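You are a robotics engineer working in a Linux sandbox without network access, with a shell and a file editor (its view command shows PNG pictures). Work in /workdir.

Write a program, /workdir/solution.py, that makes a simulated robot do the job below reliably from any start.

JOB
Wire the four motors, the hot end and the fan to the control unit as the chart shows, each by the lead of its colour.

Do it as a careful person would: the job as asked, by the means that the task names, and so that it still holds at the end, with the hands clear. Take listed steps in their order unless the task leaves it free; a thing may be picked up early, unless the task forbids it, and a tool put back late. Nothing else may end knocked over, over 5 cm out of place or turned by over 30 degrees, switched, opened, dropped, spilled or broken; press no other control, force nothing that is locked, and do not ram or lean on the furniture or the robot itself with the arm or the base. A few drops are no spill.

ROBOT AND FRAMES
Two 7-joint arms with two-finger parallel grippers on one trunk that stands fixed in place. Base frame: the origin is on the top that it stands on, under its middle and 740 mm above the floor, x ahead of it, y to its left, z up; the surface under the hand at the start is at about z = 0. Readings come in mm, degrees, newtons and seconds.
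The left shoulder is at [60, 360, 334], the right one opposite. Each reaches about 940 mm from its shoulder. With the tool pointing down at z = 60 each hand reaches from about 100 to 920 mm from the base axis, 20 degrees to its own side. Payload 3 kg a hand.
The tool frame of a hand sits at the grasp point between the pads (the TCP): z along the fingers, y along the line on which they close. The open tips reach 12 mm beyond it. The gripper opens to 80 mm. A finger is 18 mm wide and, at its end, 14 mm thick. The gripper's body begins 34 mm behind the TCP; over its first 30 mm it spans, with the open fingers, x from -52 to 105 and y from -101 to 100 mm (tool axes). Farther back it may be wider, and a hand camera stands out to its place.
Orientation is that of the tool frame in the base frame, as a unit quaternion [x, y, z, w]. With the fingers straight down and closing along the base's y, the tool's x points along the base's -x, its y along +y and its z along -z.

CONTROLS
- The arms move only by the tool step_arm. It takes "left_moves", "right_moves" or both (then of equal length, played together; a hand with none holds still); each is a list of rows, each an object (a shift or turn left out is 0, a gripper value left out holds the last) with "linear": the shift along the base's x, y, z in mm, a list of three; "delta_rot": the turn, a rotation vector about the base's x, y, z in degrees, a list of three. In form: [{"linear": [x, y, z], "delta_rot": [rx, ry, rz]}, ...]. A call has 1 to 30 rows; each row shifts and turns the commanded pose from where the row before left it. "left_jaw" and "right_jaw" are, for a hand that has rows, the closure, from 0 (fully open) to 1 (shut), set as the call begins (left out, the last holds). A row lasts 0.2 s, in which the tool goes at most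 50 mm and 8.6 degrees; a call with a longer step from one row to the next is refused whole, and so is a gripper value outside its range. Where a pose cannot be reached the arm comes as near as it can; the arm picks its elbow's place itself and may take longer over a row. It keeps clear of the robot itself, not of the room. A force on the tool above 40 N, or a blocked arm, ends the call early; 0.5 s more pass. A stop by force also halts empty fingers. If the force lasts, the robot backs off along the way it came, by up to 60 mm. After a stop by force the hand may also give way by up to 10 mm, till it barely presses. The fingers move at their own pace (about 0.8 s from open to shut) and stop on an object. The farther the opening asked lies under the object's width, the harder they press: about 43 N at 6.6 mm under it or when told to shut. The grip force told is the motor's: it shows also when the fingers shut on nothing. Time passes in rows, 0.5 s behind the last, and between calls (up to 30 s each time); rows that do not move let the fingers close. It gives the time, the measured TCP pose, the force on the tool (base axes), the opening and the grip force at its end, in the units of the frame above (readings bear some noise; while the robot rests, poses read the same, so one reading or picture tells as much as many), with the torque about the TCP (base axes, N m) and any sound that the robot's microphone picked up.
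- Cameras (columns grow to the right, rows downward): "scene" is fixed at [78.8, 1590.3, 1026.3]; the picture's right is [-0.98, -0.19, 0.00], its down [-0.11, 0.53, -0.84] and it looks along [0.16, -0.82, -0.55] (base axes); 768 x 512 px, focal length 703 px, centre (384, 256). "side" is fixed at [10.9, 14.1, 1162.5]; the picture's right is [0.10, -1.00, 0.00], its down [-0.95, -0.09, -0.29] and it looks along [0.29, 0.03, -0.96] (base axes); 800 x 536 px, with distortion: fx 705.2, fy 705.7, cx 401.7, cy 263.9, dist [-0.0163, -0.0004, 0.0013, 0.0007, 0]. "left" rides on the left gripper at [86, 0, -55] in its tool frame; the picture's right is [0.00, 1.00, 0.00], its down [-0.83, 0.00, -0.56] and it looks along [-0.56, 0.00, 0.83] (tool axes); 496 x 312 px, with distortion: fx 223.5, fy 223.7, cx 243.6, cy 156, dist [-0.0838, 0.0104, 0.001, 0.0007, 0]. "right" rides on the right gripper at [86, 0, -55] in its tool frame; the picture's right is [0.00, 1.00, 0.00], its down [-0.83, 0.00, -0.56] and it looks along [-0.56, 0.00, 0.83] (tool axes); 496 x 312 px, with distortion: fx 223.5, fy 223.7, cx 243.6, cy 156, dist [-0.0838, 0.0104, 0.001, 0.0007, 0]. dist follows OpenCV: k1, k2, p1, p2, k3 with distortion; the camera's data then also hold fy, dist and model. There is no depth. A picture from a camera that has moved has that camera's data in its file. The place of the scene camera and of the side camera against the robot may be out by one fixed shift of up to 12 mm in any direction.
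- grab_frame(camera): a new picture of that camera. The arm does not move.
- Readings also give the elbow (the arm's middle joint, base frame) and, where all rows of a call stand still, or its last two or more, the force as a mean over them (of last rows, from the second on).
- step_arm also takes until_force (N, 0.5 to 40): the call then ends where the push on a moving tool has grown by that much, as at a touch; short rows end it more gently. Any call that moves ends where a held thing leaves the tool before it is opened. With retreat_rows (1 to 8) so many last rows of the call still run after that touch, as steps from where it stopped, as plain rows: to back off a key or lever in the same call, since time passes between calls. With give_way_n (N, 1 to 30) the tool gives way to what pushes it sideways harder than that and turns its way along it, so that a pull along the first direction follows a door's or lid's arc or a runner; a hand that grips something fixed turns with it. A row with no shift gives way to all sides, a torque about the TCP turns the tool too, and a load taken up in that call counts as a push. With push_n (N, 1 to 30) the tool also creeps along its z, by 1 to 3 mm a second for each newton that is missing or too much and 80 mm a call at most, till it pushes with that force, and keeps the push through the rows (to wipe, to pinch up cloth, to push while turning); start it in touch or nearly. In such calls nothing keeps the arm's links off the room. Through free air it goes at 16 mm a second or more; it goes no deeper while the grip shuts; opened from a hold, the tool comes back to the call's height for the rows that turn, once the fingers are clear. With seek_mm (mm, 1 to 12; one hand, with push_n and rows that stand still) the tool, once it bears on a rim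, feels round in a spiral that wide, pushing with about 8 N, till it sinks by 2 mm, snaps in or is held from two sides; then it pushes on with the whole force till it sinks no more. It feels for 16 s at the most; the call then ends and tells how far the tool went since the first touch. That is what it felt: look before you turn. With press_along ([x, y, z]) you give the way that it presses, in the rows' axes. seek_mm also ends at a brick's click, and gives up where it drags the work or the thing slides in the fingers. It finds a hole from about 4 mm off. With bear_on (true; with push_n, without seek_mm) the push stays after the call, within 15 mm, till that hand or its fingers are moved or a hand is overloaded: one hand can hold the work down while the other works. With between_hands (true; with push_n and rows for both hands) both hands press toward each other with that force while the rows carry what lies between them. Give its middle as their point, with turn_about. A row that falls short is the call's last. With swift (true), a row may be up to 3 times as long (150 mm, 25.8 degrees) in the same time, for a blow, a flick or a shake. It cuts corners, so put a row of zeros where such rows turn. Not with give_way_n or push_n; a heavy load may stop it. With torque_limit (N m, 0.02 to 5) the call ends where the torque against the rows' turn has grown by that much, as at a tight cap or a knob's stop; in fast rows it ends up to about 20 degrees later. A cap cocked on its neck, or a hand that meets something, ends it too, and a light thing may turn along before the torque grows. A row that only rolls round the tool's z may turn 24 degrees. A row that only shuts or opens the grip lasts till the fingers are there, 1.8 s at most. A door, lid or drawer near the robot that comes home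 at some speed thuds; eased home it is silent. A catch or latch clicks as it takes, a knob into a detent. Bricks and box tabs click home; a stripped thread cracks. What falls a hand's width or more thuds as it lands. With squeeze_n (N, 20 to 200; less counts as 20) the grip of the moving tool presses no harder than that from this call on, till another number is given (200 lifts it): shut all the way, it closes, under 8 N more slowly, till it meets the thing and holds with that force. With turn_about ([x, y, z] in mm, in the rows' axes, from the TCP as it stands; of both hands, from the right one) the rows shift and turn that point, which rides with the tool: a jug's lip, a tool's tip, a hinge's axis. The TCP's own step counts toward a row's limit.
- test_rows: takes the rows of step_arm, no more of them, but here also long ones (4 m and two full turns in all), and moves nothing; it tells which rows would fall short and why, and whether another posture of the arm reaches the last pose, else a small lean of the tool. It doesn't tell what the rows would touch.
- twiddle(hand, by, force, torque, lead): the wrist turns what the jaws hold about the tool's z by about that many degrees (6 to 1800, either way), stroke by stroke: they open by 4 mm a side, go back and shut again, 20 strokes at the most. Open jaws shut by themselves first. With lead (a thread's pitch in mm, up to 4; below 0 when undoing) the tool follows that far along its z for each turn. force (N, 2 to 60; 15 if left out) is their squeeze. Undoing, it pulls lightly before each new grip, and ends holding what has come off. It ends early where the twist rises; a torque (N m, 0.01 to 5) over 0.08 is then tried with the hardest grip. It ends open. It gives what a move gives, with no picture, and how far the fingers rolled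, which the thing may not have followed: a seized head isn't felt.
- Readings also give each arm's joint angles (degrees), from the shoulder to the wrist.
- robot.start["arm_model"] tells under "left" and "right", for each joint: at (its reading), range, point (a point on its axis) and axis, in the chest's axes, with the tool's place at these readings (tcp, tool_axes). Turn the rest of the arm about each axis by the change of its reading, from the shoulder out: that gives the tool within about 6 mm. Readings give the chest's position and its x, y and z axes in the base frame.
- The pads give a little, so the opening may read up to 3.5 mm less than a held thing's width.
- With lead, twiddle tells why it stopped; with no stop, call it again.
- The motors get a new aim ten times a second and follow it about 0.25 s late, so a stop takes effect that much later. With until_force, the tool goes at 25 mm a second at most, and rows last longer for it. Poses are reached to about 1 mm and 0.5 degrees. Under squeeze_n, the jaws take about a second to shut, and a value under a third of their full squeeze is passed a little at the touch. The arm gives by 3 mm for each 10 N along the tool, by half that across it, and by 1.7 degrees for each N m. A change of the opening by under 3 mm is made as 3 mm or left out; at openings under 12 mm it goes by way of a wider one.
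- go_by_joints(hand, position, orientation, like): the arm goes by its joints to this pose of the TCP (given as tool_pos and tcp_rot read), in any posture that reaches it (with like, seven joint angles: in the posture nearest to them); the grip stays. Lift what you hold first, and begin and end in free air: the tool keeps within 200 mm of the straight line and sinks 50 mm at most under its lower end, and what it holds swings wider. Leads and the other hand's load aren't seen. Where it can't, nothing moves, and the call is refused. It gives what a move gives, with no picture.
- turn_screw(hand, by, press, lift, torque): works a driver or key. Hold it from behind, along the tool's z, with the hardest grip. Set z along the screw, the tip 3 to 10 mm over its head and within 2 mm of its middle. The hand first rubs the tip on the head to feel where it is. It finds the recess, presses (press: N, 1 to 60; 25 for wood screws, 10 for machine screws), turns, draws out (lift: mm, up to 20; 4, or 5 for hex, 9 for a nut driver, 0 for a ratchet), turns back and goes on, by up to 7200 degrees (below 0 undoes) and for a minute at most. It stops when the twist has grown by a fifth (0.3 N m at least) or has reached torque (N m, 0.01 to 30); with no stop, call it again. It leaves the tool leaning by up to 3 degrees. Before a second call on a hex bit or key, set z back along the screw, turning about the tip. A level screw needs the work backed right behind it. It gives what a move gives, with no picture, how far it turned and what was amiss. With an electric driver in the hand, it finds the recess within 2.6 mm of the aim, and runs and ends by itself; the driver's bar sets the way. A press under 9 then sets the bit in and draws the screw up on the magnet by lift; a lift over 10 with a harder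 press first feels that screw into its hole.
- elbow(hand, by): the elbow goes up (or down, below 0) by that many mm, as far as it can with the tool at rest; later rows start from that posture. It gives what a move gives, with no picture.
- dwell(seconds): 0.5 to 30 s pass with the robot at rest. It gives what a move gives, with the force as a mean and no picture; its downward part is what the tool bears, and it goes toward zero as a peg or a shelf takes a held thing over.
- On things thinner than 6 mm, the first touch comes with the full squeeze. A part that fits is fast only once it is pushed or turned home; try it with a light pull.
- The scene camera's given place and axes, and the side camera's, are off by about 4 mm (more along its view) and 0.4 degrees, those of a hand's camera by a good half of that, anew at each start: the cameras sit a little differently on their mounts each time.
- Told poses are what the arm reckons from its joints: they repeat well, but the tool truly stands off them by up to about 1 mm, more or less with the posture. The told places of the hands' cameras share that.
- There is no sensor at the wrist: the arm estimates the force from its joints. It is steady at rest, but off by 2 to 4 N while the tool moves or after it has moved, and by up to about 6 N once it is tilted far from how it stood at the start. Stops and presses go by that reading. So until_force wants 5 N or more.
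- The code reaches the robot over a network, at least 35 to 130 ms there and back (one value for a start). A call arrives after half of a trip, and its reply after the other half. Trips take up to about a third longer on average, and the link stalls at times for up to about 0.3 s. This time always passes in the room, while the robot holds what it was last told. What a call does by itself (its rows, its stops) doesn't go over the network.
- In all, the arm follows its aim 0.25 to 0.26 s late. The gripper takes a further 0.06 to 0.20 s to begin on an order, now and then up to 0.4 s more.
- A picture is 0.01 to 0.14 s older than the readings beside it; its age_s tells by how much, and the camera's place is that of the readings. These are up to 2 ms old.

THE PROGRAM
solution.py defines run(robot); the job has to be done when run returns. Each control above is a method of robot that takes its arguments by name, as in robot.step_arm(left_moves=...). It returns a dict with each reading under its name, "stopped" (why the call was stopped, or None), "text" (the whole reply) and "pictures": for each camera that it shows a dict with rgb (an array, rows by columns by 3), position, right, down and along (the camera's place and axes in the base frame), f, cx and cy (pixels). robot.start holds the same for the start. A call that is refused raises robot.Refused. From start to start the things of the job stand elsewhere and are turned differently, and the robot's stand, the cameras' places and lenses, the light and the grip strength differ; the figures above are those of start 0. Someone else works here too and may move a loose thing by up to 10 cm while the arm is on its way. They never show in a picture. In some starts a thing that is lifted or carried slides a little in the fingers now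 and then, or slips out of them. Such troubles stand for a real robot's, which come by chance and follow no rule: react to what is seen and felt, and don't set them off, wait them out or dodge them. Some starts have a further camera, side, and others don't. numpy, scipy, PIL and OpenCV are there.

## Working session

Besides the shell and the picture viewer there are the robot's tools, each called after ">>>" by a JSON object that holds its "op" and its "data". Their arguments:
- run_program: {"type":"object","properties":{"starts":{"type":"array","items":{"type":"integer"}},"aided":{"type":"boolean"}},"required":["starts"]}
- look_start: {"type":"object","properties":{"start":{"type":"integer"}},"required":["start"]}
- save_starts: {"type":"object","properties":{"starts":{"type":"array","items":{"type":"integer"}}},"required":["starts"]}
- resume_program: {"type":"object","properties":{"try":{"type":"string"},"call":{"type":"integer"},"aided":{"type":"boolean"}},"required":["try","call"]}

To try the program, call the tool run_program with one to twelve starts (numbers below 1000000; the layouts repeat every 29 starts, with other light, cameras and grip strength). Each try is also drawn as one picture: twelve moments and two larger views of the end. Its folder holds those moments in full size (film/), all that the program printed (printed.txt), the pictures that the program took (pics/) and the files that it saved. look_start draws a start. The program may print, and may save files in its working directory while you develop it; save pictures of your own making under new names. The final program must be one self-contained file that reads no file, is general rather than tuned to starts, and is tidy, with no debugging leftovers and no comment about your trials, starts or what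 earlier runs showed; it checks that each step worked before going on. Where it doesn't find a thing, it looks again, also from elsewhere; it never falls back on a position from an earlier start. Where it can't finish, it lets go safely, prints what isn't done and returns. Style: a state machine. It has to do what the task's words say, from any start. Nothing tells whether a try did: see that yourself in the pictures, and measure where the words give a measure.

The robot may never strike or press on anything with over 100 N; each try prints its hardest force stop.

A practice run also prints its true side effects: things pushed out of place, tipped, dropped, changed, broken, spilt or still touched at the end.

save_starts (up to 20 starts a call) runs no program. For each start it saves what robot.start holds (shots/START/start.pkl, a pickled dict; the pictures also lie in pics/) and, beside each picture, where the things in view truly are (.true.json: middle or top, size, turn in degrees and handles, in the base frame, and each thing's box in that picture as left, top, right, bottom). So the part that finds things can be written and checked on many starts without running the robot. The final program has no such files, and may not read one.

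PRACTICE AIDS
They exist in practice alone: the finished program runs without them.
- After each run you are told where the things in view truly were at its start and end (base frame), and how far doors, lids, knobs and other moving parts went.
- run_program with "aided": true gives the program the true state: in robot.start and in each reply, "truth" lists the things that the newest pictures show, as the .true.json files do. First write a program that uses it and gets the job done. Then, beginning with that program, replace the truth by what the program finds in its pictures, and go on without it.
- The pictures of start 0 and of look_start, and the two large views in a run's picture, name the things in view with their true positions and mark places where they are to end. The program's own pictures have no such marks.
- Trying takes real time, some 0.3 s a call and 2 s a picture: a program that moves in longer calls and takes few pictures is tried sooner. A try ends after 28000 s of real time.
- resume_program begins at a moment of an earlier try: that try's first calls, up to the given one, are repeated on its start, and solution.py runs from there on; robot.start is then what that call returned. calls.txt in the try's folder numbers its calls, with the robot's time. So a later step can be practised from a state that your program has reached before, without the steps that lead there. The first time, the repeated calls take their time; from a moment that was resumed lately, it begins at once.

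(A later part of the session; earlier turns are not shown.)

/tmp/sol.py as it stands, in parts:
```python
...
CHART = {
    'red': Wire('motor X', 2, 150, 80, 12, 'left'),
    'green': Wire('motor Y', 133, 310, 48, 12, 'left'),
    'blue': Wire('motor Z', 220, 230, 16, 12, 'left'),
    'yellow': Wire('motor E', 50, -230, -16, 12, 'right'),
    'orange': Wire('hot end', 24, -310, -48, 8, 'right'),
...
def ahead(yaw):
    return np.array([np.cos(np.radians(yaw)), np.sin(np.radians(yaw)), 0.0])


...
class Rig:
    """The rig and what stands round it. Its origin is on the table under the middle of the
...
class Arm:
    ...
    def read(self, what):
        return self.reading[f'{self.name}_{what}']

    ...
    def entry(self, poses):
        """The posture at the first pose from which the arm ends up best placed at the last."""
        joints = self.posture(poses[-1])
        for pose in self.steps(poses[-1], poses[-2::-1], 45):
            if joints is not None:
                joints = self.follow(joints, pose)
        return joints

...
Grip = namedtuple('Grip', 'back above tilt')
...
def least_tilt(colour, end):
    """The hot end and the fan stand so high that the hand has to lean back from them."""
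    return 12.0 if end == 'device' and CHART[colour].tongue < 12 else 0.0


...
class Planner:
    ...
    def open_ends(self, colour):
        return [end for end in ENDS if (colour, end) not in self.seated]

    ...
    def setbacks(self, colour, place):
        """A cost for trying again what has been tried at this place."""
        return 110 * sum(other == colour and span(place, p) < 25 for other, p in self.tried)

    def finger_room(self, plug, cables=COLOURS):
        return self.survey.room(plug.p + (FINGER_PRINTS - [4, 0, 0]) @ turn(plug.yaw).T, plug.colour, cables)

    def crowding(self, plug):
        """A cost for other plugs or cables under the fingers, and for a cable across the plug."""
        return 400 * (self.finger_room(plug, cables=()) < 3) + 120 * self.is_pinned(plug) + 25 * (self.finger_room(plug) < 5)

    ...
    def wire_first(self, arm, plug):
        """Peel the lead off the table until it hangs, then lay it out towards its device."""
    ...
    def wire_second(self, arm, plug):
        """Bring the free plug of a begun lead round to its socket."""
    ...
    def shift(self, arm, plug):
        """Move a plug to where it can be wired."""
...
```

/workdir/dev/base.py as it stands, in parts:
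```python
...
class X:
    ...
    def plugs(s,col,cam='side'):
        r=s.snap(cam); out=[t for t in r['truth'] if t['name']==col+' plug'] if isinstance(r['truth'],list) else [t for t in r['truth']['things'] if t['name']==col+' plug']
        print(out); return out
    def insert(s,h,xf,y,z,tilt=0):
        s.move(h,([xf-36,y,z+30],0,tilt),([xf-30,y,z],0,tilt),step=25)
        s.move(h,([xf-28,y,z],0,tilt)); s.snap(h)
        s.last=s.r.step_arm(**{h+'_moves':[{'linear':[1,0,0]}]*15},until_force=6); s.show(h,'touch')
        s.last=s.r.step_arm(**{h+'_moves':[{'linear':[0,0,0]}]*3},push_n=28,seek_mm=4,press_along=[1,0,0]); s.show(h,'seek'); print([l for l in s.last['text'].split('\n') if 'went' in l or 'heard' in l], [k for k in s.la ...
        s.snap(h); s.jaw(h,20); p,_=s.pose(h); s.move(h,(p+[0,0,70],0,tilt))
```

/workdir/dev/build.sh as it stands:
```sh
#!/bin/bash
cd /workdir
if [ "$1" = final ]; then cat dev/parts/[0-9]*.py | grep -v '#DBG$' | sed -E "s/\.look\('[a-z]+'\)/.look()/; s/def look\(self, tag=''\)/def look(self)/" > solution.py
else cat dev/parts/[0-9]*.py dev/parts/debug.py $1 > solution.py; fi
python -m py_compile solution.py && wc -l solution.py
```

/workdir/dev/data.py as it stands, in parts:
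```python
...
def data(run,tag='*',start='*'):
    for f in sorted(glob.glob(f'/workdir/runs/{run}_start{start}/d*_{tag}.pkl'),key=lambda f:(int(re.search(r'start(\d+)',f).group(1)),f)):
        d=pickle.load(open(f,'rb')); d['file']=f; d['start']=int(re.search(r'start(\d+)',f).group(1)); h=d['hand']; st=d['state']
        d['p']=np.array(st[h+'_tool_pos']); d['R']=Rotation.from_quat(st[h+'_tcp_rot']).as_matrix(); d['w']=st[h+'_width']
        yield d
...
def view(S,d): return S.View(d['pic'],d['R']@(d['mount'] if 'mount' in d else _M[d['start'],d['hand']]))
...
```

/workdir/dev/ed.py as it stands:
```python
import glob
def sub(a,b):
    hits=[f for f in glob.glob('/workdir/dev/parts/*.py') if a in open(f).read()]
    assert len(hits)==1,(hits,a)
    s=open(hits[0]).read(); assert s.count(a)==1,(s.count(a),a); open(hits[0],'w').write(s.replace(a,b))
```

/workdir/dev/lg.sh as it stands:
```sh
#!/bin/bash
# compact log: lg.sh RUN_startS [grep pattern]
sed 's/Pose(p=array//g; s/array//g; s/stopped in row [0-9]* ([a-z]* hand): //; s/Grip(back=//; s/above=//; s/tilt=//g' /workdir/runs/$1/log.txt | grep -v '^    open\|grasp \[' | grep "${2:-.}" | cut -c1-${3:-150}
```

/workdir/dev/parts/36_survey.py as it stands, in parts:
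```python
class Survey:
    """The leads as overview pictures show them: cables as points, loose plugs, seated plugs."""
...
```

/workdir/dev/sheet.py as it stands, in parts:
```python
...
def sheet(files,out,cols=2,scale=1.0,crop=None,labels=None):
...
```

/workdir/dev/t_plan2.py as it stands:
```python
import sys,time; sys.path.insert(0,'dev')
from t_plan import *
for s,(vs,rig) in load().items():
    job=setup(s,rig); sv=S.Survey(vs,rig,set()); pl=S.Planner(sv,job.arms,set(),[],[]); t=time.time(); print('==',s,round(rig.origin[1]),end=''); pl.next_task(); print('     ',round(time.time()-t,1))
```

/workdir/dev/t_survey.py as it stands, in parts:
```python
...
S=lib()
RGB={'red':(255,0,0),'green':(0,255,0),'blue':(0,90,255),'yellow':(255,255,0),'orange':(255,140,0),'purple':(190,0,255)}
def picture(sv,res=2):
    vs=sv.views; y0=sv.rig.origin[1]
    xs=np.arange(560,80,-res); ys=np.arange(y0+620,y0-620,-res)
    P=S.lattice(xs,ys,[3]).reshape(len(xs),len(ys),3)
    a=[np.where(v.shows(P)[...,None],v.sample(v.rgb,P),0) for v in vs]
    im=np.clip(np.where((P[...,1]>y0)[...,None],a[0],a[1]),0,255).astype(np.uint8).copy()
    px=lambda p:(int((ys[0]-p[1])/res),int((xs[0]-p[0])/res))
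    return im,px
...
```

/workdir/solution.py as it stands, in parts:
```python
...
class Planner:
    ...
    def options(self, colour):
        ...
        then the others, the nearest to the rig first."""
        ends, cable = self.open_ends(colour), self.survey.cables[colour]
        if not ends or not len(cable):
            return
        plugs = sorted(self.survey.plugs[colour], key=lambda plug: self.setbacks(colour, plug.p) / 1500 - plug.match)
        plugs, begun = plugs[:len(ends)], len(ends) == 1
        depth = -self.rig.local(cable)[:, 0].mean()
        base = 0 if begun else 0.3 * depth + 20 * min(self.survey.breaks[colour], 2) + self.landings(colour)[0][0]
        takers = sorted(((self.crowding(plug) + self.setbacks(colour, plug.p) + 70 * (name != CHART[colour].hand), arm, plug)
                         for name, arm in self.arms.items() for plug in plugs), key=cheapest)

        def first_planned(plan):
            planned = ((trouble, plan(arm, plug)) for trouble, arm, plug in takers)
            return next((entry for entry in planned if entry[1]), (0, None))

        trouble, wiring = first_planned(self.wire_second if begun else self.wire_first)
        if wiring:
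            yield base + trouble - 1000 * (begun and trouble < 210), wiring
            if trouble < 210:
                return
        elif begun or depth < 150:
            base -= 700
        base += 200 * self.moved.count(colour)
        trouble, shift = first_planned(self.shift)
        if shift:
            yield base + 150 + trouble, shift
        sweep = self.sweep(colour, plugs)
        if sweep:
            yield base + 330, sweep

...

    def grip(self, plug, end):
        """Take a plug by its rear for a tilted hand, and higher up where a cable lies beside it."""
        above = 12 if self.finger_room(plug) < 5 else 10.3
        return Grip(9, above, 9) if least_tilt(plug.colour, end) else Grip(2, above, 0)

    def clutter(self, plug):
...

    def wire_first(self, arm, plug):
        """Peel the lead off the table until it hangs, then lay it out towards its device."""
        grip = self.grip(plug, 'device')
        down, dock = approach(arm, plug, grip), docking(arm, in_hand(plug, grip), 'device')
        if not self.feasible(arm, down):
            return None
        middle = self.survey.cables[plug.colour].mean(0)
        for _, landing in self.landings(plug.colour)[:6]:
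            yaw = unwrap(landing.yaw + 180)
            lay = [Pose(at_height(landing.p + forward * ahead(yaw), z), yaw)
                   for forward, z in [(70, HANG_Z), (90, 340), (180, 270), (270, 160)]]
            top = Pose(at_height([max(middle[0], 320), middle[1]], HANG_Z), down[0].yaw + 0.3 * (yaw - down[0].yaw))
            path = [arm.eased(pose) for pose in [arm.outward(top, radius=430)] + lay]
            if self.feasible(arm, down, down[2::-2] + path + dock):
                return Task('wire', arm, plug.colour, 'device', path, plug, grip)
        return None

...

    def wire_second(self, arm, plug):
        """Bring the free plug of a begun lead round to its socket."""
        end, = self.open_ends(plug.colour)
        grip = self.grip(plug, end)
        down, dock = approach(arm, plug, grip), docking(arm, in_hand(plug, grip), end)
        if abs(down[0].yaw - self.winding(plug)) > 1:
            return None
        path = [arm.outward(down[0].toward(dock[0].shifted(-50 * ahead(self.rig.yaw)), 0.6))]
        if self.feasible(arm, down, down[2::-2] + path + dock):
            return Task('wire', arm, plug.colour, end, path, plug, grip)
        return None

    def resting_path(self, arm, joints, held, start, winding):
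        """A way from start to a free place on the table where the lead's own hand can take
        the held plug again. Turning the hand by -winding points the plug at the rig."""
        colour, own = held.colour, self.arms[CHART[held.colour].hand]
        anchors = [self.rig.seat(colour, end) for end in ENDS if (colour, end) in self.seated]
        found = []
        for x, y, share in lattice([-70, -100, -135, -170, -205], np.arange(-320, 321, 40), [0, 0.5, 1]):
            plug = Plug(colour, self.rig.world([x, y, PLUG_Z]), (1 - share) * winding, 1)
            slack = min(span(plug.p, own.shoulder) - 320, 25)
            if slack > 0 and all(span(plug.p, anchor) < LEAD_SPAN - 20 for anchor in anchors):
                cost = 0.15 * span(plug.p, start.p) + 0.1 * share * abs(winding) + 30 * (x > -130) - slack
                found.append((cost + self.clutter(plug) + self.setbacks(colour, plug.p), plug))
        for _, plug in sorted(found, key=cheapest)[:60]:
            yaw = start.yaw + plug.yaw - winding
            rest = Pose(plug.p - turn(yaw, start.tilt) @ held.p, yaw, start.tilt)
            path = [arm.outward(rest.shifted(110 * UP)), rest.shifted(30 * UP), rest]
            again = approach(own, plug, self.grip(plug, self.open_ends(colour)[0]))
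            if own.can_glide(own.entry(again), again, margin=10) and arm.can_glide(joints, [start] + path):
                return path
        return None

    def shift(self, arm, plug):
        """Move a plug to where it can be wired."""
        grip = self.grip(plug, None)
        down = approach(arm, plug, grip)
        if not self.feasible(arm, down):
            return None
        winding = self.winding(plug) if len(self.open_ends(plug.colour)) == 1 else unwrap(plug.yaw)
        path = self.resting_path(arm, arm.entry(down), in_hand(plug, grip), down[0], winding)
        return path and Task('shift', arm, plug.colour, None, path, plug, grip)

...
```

>>> {"op": "resume_program", "data": {"try": "021_start0", "call": 777, "aided": true}}

```text
start 0: the program ran to its end; ended at 1230 s after 44 calls; force stops 1, the hardest at 50 N; side effects: none; picture: runs/022_start0/film.png
truly, at the start (base frame, mm): red lead middle [380.0, 377.0, 3.0]; red plug middle [424.0, 200.0, 6.0], turned -166.0 degrees; red plug middle [328.0, 552.0, 6.0], turned 17.0 degrees; green lead middle [343.0, 344.0, 4.0]; green plug middle [296.0, 168.0, 6.0], turned 167.0 degrees; green plug middle [412.0, 513.0, 6.0], turned -26.0 degrees; blue lead middle [369.0, 210.0, 3.0]; blue plug middle [407.0, 31.0, 6.0], turned -168.0 degrees; blue plug middle [330.0, 389.0, 6.0], turned 13.0 degrees; yellow lead middle [223.0, -113.0, 3.0]; yellow plug middle [232.0, -296.0, 6.0], turned -177.0 degrees; yellow plug middle [214.0, 69.0, 6.0], turned 3.0 degrees; orange lead middle [411.0, -258.0, 3.0]; orange plug middle [382.0, -439.0, 6.0], turned 171.0 degrees; orange plug middle [442.0, -77.0, 6.0], turned -7.0 degrees; purple lead middle [448.0, -275.0, 4.0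]
truly, at the end (base frame, mm): red lead middle [359.0, 148.0, 19.0]; red plug middle [454.0, 120.0, 36.0], turned -89.0 degrees; red plug middle [454.0, 190.0, 36.0], turned -90.0 degrees; green lead middle [386.0, 222.0, 23.0]; green plug middle [454.0, 88.0, 36.0], turned -92.0 degrees; green plug middle [454.0, 350.0, 36.0], turned -90.0 degrees; blue lead middle [372.0, 165.0, 18.0]; blue plug middle [454.0, 269.0, 36.0], turned -88.0 degrees; blue plug middle [453.0, 57.0, 37.0], turned -94.0 degrees; yellow lead middle [363.0, -119.0, 18.0]; yellow plug middle [419.0, -1.0, 7.0], turned -94.0 degrees; yellow plug middle [453.0, -191.0, 37.0], turned -86.0 degrees; orange lead middle [378.0, -139.0, 22.0]; orange plug middle [452.0, -269.0, 36.0], turned -95.0 degrees; orange plug middle [451.0, -10.0, 36.0], turned -82.0 degrees; purple lead middle [358.0, -82.0, 22.0]
has model True
The yellow lead has come off the unit.
finish t 1224.6 real 461 d 12 seated 11
Not done: yellow lead at the control unit
```

```bash
cd /workdir; dev/lg.sh 022_start0 | grep -v 'options\|why\|^surv' | head -60 | cut -c1-150
```

```text
has model True
    press yellow unit False [8.4 0.2 0. ] [440.6  24.4  45. ] 0.1 -0.3 F [-0.2, -1.6, 0.4] w 12.2  
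The yellow lead has come off the unit.
    press purple device True [ 0.2  0.6 -0.2] [ 432.6 -109.2   44.8] 0.1 -0.9 F [0.7, -0.7, -0.2] w 12.2 the force on the t 
finish t 1224.6 real 461 d 12 seated 11
Not done: yellow lead at the control unit
```

```bash
cd /workdir; python - <<'E'
import sys; sys.path.insert(0,'dev')
from ed import sub
s=open('dev/parts/40_plan.py').read()
a=s.index("        takers = sorted(("); b=s.index("        trouble, wiring = first_planned(")
s=s[:a]+'''        takers = sorted(((self.crowding(plug) + self.setbacks(colour, plug.p) + 70 * (name != CHART[colour].hand), arm, plug)
                         for name, arm in self.arms.items() for plug in plugs), key=cheapest)

        def first_planned(plan, end):
            planned = ((trouble, plan(arm, plug, grip)) for trouble, arm, plug in takers for grip in self.grips(plug, end))
            return next((entry for entry in planned if entry[1]), (0, None))

'''+s[b:]
open('dev/parts/40_plan.py','w').write(s)
sub("first_planned(self.wire_second if begun else self.wire_first)","first_planned(self.wire_second if begun else self.wire_first, ends[0])")
sub("first_planned(self.shift)","first_planned(self.shift, None)")
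sub('''    def grip(self, plug, end):
        """Take a plug by its rear for a tilted hand, and higher up where a cable lies beside it."""
        above = 12 if self.finger_room(plug) < 5 else 10.3
        return Grip(9, above, 9) if least_tilt(plug.colour, end) else Grip(2, above, 0)
''','''    def grips(self, plug, end):
        """The grips to try, the last one for a plug close to the rig. A tilted hand takes a plug
        by its rear, and any hand takes it higher up where a cable lies beside it."""
        above = 11.5 if self.finger_room(plug) < 5 else 10.3
        return [Grip(9, above, 9) if least_tilt(plug.colour, end) else Grip(2, above, 0), Grip(8, above, 15)]
''')
sub('''    def wire_first(self, arm, plug):
        """Peel the lead off the table until it hangs, then lay it out towards its device."""
        grip = self.grip(plug, 'device')
''','''    def wire_first(self, arm, plug, grip):
        """Peel the lead off the table until it hangs, then lay it out towards its device."""
''')
sub("    def wire_second(self, arm, plug):","    def wire_second(self, arm, plug, grip):")
sub("""        end, = self.open_ends(plug.colour)
        grip = self.grip(plug, end)
""","""        end, = self.open_ends(plug.colour)
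""")
sub('''    def shift(self, arm, plug):
        """Move a plug to where it can be wired."""
        grip = self.grip(plug, None)
''','''    def shift(self, arm, plug, grip):
        """Move a plug to where it can be wired."""
''')
sub("self.grip(plug, self.open_ends(colour)[0]))","self.grips(plug, self.open_ends(colour)[0])[0])")
E
dev/build.sh; python dev/t_plan2.py | grep -v '  plan' | tr -d "'()[]" | paste - - | cut -c1-200 | head -12
```

```text
1347 solution.py
== 1 -160  options -259, blue, l, sweep, 58, green, l, device, 87, purple, r, device, 89, red, l, device, 329, yellow, r, device, 472, orange, r, device	      1.0
== 3 -60  options -293, purple, r, sweep, 196, orange, r, shift, 346, green, l, device, 357, red, l, device, 376, orange, l, sweep, 417, yellow, l, sweep, 552, blue, l, device	      3.0
== 4 40  options 9, purple, r, device, 56, blue, l, device, 65, yellow, r, device, 71, green, l, device, 147, red, r, device, 331, orange, l, shift, 441, orange, l, sweep	      1.3
== 6 40  options -259, blue, l, sweep, 81, red, l, device, 335, green, l, device, 385, yellow, r, device, 394, orange, r, shift, 429, orange, r, sweep, 563, purple, r, device	      1.6
== 9 90  options -533, orange, r, shift, -353, orange, r, sweep, -328, purple, r, sweep, 35, blue, l, device, 46, green, l, device, 77, red, l, device, 157, yellow, l, device	      1.7
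== 10 40  options -525, orange, r, shift, -345, orange, r, sweep, -340, purple, r, sweep, -312, blue, l, sweep, 22, red, l, device, 100, yellow, r, device, 333, green, r, shift, 418, green, r, sweep	 
== 17 -60  options 109, purple, l, device, 130, orange, r, device, 141, red, l, device, 276, green, l, device, 371, blue, l, device, 495, yellow, l, sweep	      1.4
== 20 40  options -395, green, r, shift, -310, green, l, sweep, 37, blue, l, device, 55, orange, r, device, 123, red, l, device, 260, purple, r, device, 325, yellow, r, device	      1.1
== 22 40  options -523, orange, r, shift, -343, orange, r, sweep, 15, purple, r, device, 37, blue, l, device, 65, red, l, device, 67, green, l, device, 416, yellow, l, sweep	      2.2
== 23 -60  options -236, blue, l, sweep, 49, purple, r, device, 54, yellow, r, device, 249, orange, r, shift, 294, red, l, device, 319, green, l, device, 429, orange, r, sweep	      2.3
== 27 90  options -531, purple, r, shift, -360, blue, l, sweep, -351, purple, r, sweep, 27, green, l, device, 63, orange, r, device, 85, yellow, r, device, 292, red, r, shift, 402, red, r, sweep	     
== 28 -160  options -322, green, l, sweep, 34, blue, l, device, 250, purple, r, shift, 357, red, l, device, 367, yellow, r, device, 393, orange, r, shift, 430, purple, l, sweep, 573, orange, l, sweep	
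```

>>> {"op": "run_program", "data": {"starts": [31,61,91,121], "aided": true}}

```text
start 31: the program ran to its end; ended at 637 s after 352 calls; force stops 0; side effects: none; picture: runs/023_start31/film.png
truly, at the start (base frame, mm): red lead middle [163.0, 108.0, 3.0]; red plug middle [159.0, -75.0, 6.0], turned 179.0 degrees; red plug middle [166.0, 291.0, 6.0], turned -1.0 degrees; green lead middle [429.0, 78.0, 3.0]; green plug middle [430.0, -105.0, 6.0], turned 180.0 degrees; green plug middle [429.0, 261.0, 6.0], turned -1.0 degrees; blue lead middle [442.0, 219.0, 3.0]; blue plug middle [446.0, 36.0, 6.0], turned -178.0 degrees; blue plug middle [435.0, 402.0, 6.0], turned 2.0 degrees; yellow lead middle [382.0, -390.0, 3.0]; yellow plug middle [349.0, -570.0, 6.0], turned 170.0 degrees; yellow plug middle [415.0, -210.0, 6.0], turned -10.0 degrees; orange lead middle [250.0, -235.0, 4.0]; orange plug middle [228.0, -416.0, 6.0], turned 175.0 degrees; orange plug middle [272.0, -54.0, 6.0], turned -6.0 degrees; purple lead middle [246.0, -163.0, 3.0]
truly, at the end (base frame, mm): red lead middle [162.0, 108.0, 3.0]; red plug middle [158.0, -75.0, 6.0], turned -177.0 degrees; red plug middle [166.0, 291.0, 6.0], turned -1.0 degrees; green lead middle [385.0, 122.0, 23.0]; green plug middle [454.0, 250.0, 36.0], turned -89.0 degrees; green plug middle [454.0, -11.0, 36.0], turned -92.0 degrees; blue lead middle [374.0, 63.0, 16.0]; blue plug middle [454.0, -44.0, 36.0], turned -90.0 degrees; blue plug middle [454.0, 170.0, 36.0], turned -89.0 degrees; yellow lead middle [372.0, -185.0, 21.0]; yellow plug middle [454.0, -290.0, 36.0], turned -91.0 degrees; yellow plug middle [453.0, -77.0, 37.0], turned -88.0 degrees; orange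 lead middle [386.0, -237.0, 23.0]; orange plug middle [453.0, -108.0, 37.0], turned -89.0 degrees; orange plug middle [454.0, -370.0, 36.0], turned -91.0 degrees; purple lead middle [362.0, -187.0, 15.0]
Setback: the purple plug sits askew in the fingers
Setback: the jaws stopped at 17.3 mm, not at the width of the green plug
Setback: the right arm did not arrive: out of reach
Setback: the right arm did not arrive: out of reach
finish t 630.5 real 742 d 92 seated 10
Not done: red lead at the motor X, red lead at the control unit

start 61: the program ran to its end; ended at 795 s after 452 calls; force stops 1, the hardest at 47 N; side effects: none; picture: runs/023_start61/film.png
truly, at the start (base frame, mm): red lead middle [292.0, 228.0, 5.0]; red plug middle [334.0, 51.0, 6.0], turned -165.0 degrees; red plug middle [240.0, 401.0, 6.0], turned 22.0 degrees; green lead middle [284.0, 177.0, 3.0]; green plug middle [276.0, -4.0, 6.0], turned -180.0 degrees; green plug middle [292.0, 359.0, 6.0], turned 5.0 degrees; blue lead middle [367.0, 225.0, 3.0]; blue plug middle [373.0, 42.0, 6.0], turned -178.0 degrees; blue plug middle [362.0, 408.0, 6.0], turned 2.0 degrees; yellow lead middle [195.0, -157.0, 3.0]; yellow plug middle [231.0, -337.0, 6.0], turned -169.0 degrees; yellow plug middle [159.0, 22.0, 6.0], turned 11.0 degrees; orange lead middle [317.0, -328.0, 3.0]; orange plug middle [315.0, -511.0, 6.0], turned 180.0 degrees; orange plug middle [318.0, -145.0, 6.0], turned 0.0 degrees; purple lead middle [419.0, -182.0, 3.0]
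truly, at the end (base frame, mm): red lead middle [363.0, 34.0, 22.0]; red plug middle [454.0, 91.0, 36.0], turned -93.0 degrees; red plug middle [454.0, 20.0, 36.0], turned -90.0 degrees; green lead middle [395.0, 113.0, 21.0]; green plug middle [454.0, 250.0, 36.0], turned -89.0 degrees; green plug middle [454.0, -11.0, 36.0], turned -92.0 degrees; blue lead middle [373.0, 64.0, 21.0]; blue plug middle [453.0, -43.0, 37.0], turned -93.0 degrees; blue plug middle [454.0, 170.0, 36.0], turned -90.0 degrees; yellow lead middle [372.0, -183.0, 23.0]; yellow plug middle [454.0, -76.0, 36.0], turned -90.0 degrees; yellow plug middle [454.0, -290.0, 36.0], turned -91.0 degrees; orange lead middle [387.0, -238.0, 18.0]; orange plug middle [454.0, -109.0, 36.0], turned -87.0 degrees; orange plug middle [454.0, -369.0, 36.0], turned -91.0 degrees; purple lead middle [361.0, -186.0, 17.0]
Setback: the green lead is caught, or has slipped
The red lead has come off the unit.
finish t 790.2 real 932 d 112 seated 12
All six leads are wired.

start 91: the program ran to its end; ended at 569 s after 346 calls; force stops 0; side effects: none; picture: runs/023_start91/film.png
truly, at the start (base frame, mm): red lead middle [213.0, 264.0, 3.0]; red plug middle [158.0, 89.0, 6.0], turned 162.0 degrees; red plug middle [268.0, 439.0, 6.0], turned -18.0 degrees; green lead middle [401.0, 311.0, 3.0]; green plug middle [395.0, 129.0, 6.0], turned -178.0 degrees; green plug middle [404.0, 494.0, 6.0], turned 4.0 degrees; blue lead middle [361.0, 258.0, 3.0]; blue plug middle [381.0, 78.0, 6.0], turned -168.0 degrees; blue plug middle [380.0, 438.0, 6.0], turned -14.0 degrees; yellow lead middle [253.0, -116.0, 4.0]; yellow plug middle [234.0, -298.0, 6.0], turned 175.0 degrees;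 yellow plug middle [272.0, 65.0, 6.0], turned -5.0 degrees; orange lead middle [232.0, -183.0, 3.0]; orange plug middle [283.0, -359.0, 6.0], turned -164.0 degrees; orange plug middle [180.0, -7.0, 6.0], turned 16.0 degrees; purple lead middle [438.0, -271.0, 3.0]
truly, at the end (base frame, mm): red lead middle [360.0, 148.0, 19.0]; red plug middle [453.0, 190.0, 37.0], turned -90.0 degrees; red plug middle [454.0, 120.0, 37.0], turned -90.0 degrees; green lead middle [387.0, 220.0, 21.0]; green plug middle [454.0, 87.0, 36.0], turned -88.0 degrees; green plug middle [454.0, 350.0, 36.0], turned -90.0 degrees; blue lead middle [375.0, 161.0, 16.0]; blue plug middle [453.0, 55.0, 36.0], turned -87.0 degrees; blue plug middle [454.0, 270.0, 36.0], turned -90.0 degrees; yellow lead middle [373.0, -82.0, 23.0]; yellow plug middle [454.0, 25.0, 36.0], turned -92.0 degrees; yellow plug middle [454.0, -190.0, 36.0], turned -91.0 degrees; orange lead middle [385.0, -137.0, 26.0]; orange plug middle [454.0, -8.0, 37.0], turned -89.0 degrees; orange plug middle [454.0, -270.0, 35.0], turned -91.0 degrees; purple lead middle [360.0, -86.0, 17.0]
finish t 564.8 real 626 d 93 seated 12
All six leads are wired.

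start 121: the program ran to its end; ended at 491 s after 307 calls; force stops 0; side effects: none; picture: runs/023_start121/film.png
truly, at the start (base frame, mm): red lead middle [217.0, 79.0, 3.0]; red plug middle [189.0, -102.0, 6.0], turned 171.0 degrees; red plug middle [245.0, 260.0, 6.0], turned -9.0 degrees; green lead middle [420.0, 169.0, 3.0]; green plug middle [432.0, -14.0, 6.0], turned -176.0 degrees; green plug middle [407.0, 351.0, 6.0], turned 4.0 degrees; blue lead middle [347.0, 218.0, 3.0]; blue plug middle [336.0, 36.0, 6.0], turned 176.0 degrees; blue plug middle [359.0, 401.0, 6.0], turned -4.0 degrees; yellow lead middle [326.0, -388.0, 3.0]; yellow plug middle [376.0, -564.0, 6.0], turned -164.0 degrees; yellow plug middle [275.0, -212.0, 6.0], turned 16.0 degrees; orange lead middle [297.0, -204.0, 3.0]; orange plug middle [309.0, -388.0, 6.0], turned -171.0 degrees; orange plug middle [253.0, -26.0, 6.0], turned 9.0 degrees; purple lead middle [456.0, -268.0, 3.0]
truly, at the end (base frame, mm): red lead middle [360.0, 49.0, 19.0]; red plug middle [454.0, 90.0, 36.0], turned -90.0 degrees; red plug middle [454.0, 20.0, 37.0], turned -90.0 degrees; green lead middle [388.0, 121.0, 17.0]; green plug middle [454.0, -12.0, 36.0], turned -90.0 degrees; green plug middle [454.0, 250.0, 36.0], turned -89.0 degrees; blue lead middle [374.0, 62.0, 19.0]; blue plug middle [453.0, 170.0, 37.0], turned -89.0 degrees; blue plug middle [453.0, -43.0, 37.0], turned -93.0 degrees; yellow lead middle [373.0, -183.0, 19.0]; yellow plug middle [454.0, -290.0, 36.0], turned -91.0 degrees; yellow plug middle [454.0, -76.0, 36.0], turned -90.0 degrees; orange lead middle [384.0, -240.0, 19.0]; orange plug middle [454.0, -109.0, 36.0], turned -88.0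 degrees; orange plug middle [454.0, -370.0, 37.0], turned -91.0 degrees; purple lead middle [403.0, -261.0, 3.0]
finish t 483.6 real 514 d 84 seated 10
Not done: purple lead at the fan, purple lead at the control unit
```

```bash
cd /workdir; for s in 31 61 121; do echo "== $s"; dev/lg.sh 023_start$s 'plan\|Setb\|The\|fallback\|press\|seek' 125 | sed 's/np.float64//g; s/  */ /g' | cut -c1-110; done
```

```text
== 31
 plan left green sweep -323 None None
 plan right purple device 88 (([220., 16.]), 100.0) 9, 10.3, 9)
Setback: the purple plug sits askew in the fingers
 plan right purple device 79 (([206., 39.]), 60.0) 9, 10.3, 9)
 plan right purple unit -1000 (([223., -9.]), 90.0) 2, 10.3, 0)
 seek [ 0.8 0.6 -1.6] [8.1, 0.7, -1.7] [ 452.1 -140.3 44.9] 0.1 -0.3 F [-1.2, -0.8, 1.0] w 15.1 it sank and be
 plan left blue device 309 (([433., 401.]), 90.0) 2, 10.3, 0)
 plan left green device 134 (([ 290., -106.]), -80.0) 2, 11.5, 0)
Setback: the jaws stopped at 17.3 mm, not at the width of the green plug
 plan left green device 224 (([ 291., -106.]), -90.0) 2, 11.5, 0)
 seek [ 1.2 0.3 -1.1] [9.7, 0.6, -0.2] [452. 250.2 46.8] -0.0 -6.5 F [-0.8, -0.1, -0.2] w 15.1 it sank and bea
 plan left green unit -1000 (([216., 34.]), -100.0) 2, 10.3, 0)
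 plan right orange device 60 (([281., -53.]), 90.0) 9, 10.3, 9)
 plan right orange unit -1000 (([ 321., -104.]), 70.0) 2, 10.3, 0)
 plan right yellow device 46 (([ 350., -572.]), -100.0) 2, 10.3, 0)
 plan right yellow unit -1000 (([309., -42.]), 70.0) 2, 10.3, 0)
 plan left blue unit -855 (([174., -9.]), -180.0) 2, 11.5, 0)
Setback: the right arm did not arrive: out of reach
Setback: the right arm did not arrive: out of reach
== 61
 plan right purple sweep -293 None None
 plan right orange device 96 (([ 304., -147.]), 100.0) 8, 11.5, 15)
 plan right orange unit -975 (([ 320., -107.]), 80.0) 2, 11.5, 0)
 plan left red sweep 404 None None
 plan left red device 355 (([290., 48.]), -80.0) 2, 11.5, 0)
 plan left red sweep -370 None None
 plan left red sweep -170 None None
 plan left red sweep 30 None None
 plan left green device 149 (([282., 32.]), 30.0) 2, 10.3, 0)
 plan left red unit -975 (([ 224., -159.]), -110.0) 2, 11.5, 0)
 plan left green unit -975 (([328., 19.]), -60.0) 2, 11.5, 0)
Setback: the green lead is caught, or has slipped
 press red unit False [8.7 0.4 0.6] [441.3 20.3 45.6] 0.1 0.2 F [-0.7, -0.6, -0.1] w 11.7 
The red lead has come off the unit.
 plan left green unit -975 (([293., 100.]), -50.0) 2, 11.5, 0)
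 plan left red unit -880 (([251., 22.]), -90.0) 2, 10.3, 0)
 plan left blue device 30 (([361., 409.]), 90.0) 2, 10.3, 0)
 plan left blue unit -1000 (([303., -56.]), -70.0) 2, 10.3, 0)
 plan right purple device 70 (([242., -10.]), 100.0) 9, 10.3, 9)
 plan right purple unit -1000 (([237., 1.]), 90.0) 2, 10.3, 0)
 plan left yellow sweep 413 None None
 plan right yellow device 67 (([211., 16.]), 130.0) 2, 10.3, 0)
 plan right yellow unit -1000 (([259., -49.]), 90.0) 2, 10.3, 0)
== 121
 plan left blue device 46 (([333., 37.]), -100.0) 2, 10.3, 0)
 plan left blue unit -975 (([291., -74.]), -80.0) 2, 11.5, 0)
 seek [-0. -0.2 -0.1] [1.2, 0.0, -0.2] [451.6 -43.9 49.7] -0.2 -0.2 F [-1.0, -1.0, 0.1] w 14.7 it sank and bea
 plan right orange device 52 (([251., -25.]), 100.0) 9, 10.3, 9)
 seek [-0.2 -0.6 0.4] [8.4, -0.8, 0.1] [ 446.4 -370.4 46.8] 0.1 9.8 F [-1.9, 2.0, -1.8] w 15.0 it sank and bea
 plan right orange unit -1000 (([324., -99.]), 90.0) 2, 10.3, 0)
 plan left green device 35 (([404., 351.]), 90.0) 2, 10.3, 0)
 seek [ 0.5 -0.2 -1.1] [8.5, -0.5, -0.3] [452.4 250.1 46.8] -0.5 -0.2 F [-2.8, 0.1, 0.0] w 15.3 it sank and be
 plan left green unit -855 (([211., 23.]), -100.0) 2, 11.5, 0)
 plan right yellow device 43 (([ 378., -564.]), -70.0) 2, 10.3, 0)
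 plan right yellow unit -1000 (([291., -34.]), 80.0) 2, 10.3, 0)
 plan left red device 76 (([ 187., -101.]), -100.0) 2, 10.3, 0)
 plan left red unit -1000 (([ 261., -136.]), -80.0) 2, 10.3, 0)
 plan right purple sweep -324 None None
 plan right purple sweep -117 None None
```

```bash
cd /workdir; cat > dev/svs.py <<'E'
# survey pictures of runs as top views:  svs.py "run:start:idx,idx ..." [res]
import sys,time; sys.path.insert(0,'dev')
from t_survey import *
def surveys(run,start):
    D=list(data(run,'survey',start)); out=[]
    for a,b in zip(D[::2],D[1::2]): out.append(([view(S,a),view(S,b)],S.Rig(*b['rig']),a['file'][-15:-11]))
    return out
if __name__=='__main__':
    res=float(sys.argv[2]) if len(sys.argv)>2 else 2.0
    ims=[];lab=[]
    for spec in sys.argv[1].split():
      run,start,idx=spec.split(':'); L=surveys(run,start)
      for i in eval(f'[{idx}]'):
        vs,rig,n=L[i]; sv=S.Survey(vs,rig,set()); im,px=picture(sv,res)
        for c in S.COLOURS:
            for p in sv.plugs[c]: cv2.line(im,px(p.p),px(p.p+40*S.ahead(p.yaw)),RGB[c],1)
        ims.append(Image.fromarray(im).crop((int(100/res),int(50/res),int(1140/res),int(490/res)))); lab.append(f'{start}: {i} {n}')
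    sheet(ims,'view/a.png',cols=2 if res<2 else 3,labels=lab)
E
python dev/svs.py "023:31:0,-4 023:121:0,1,2,-4 023:61:0,6,7,8,9,10"
```

```text
(no output)
```

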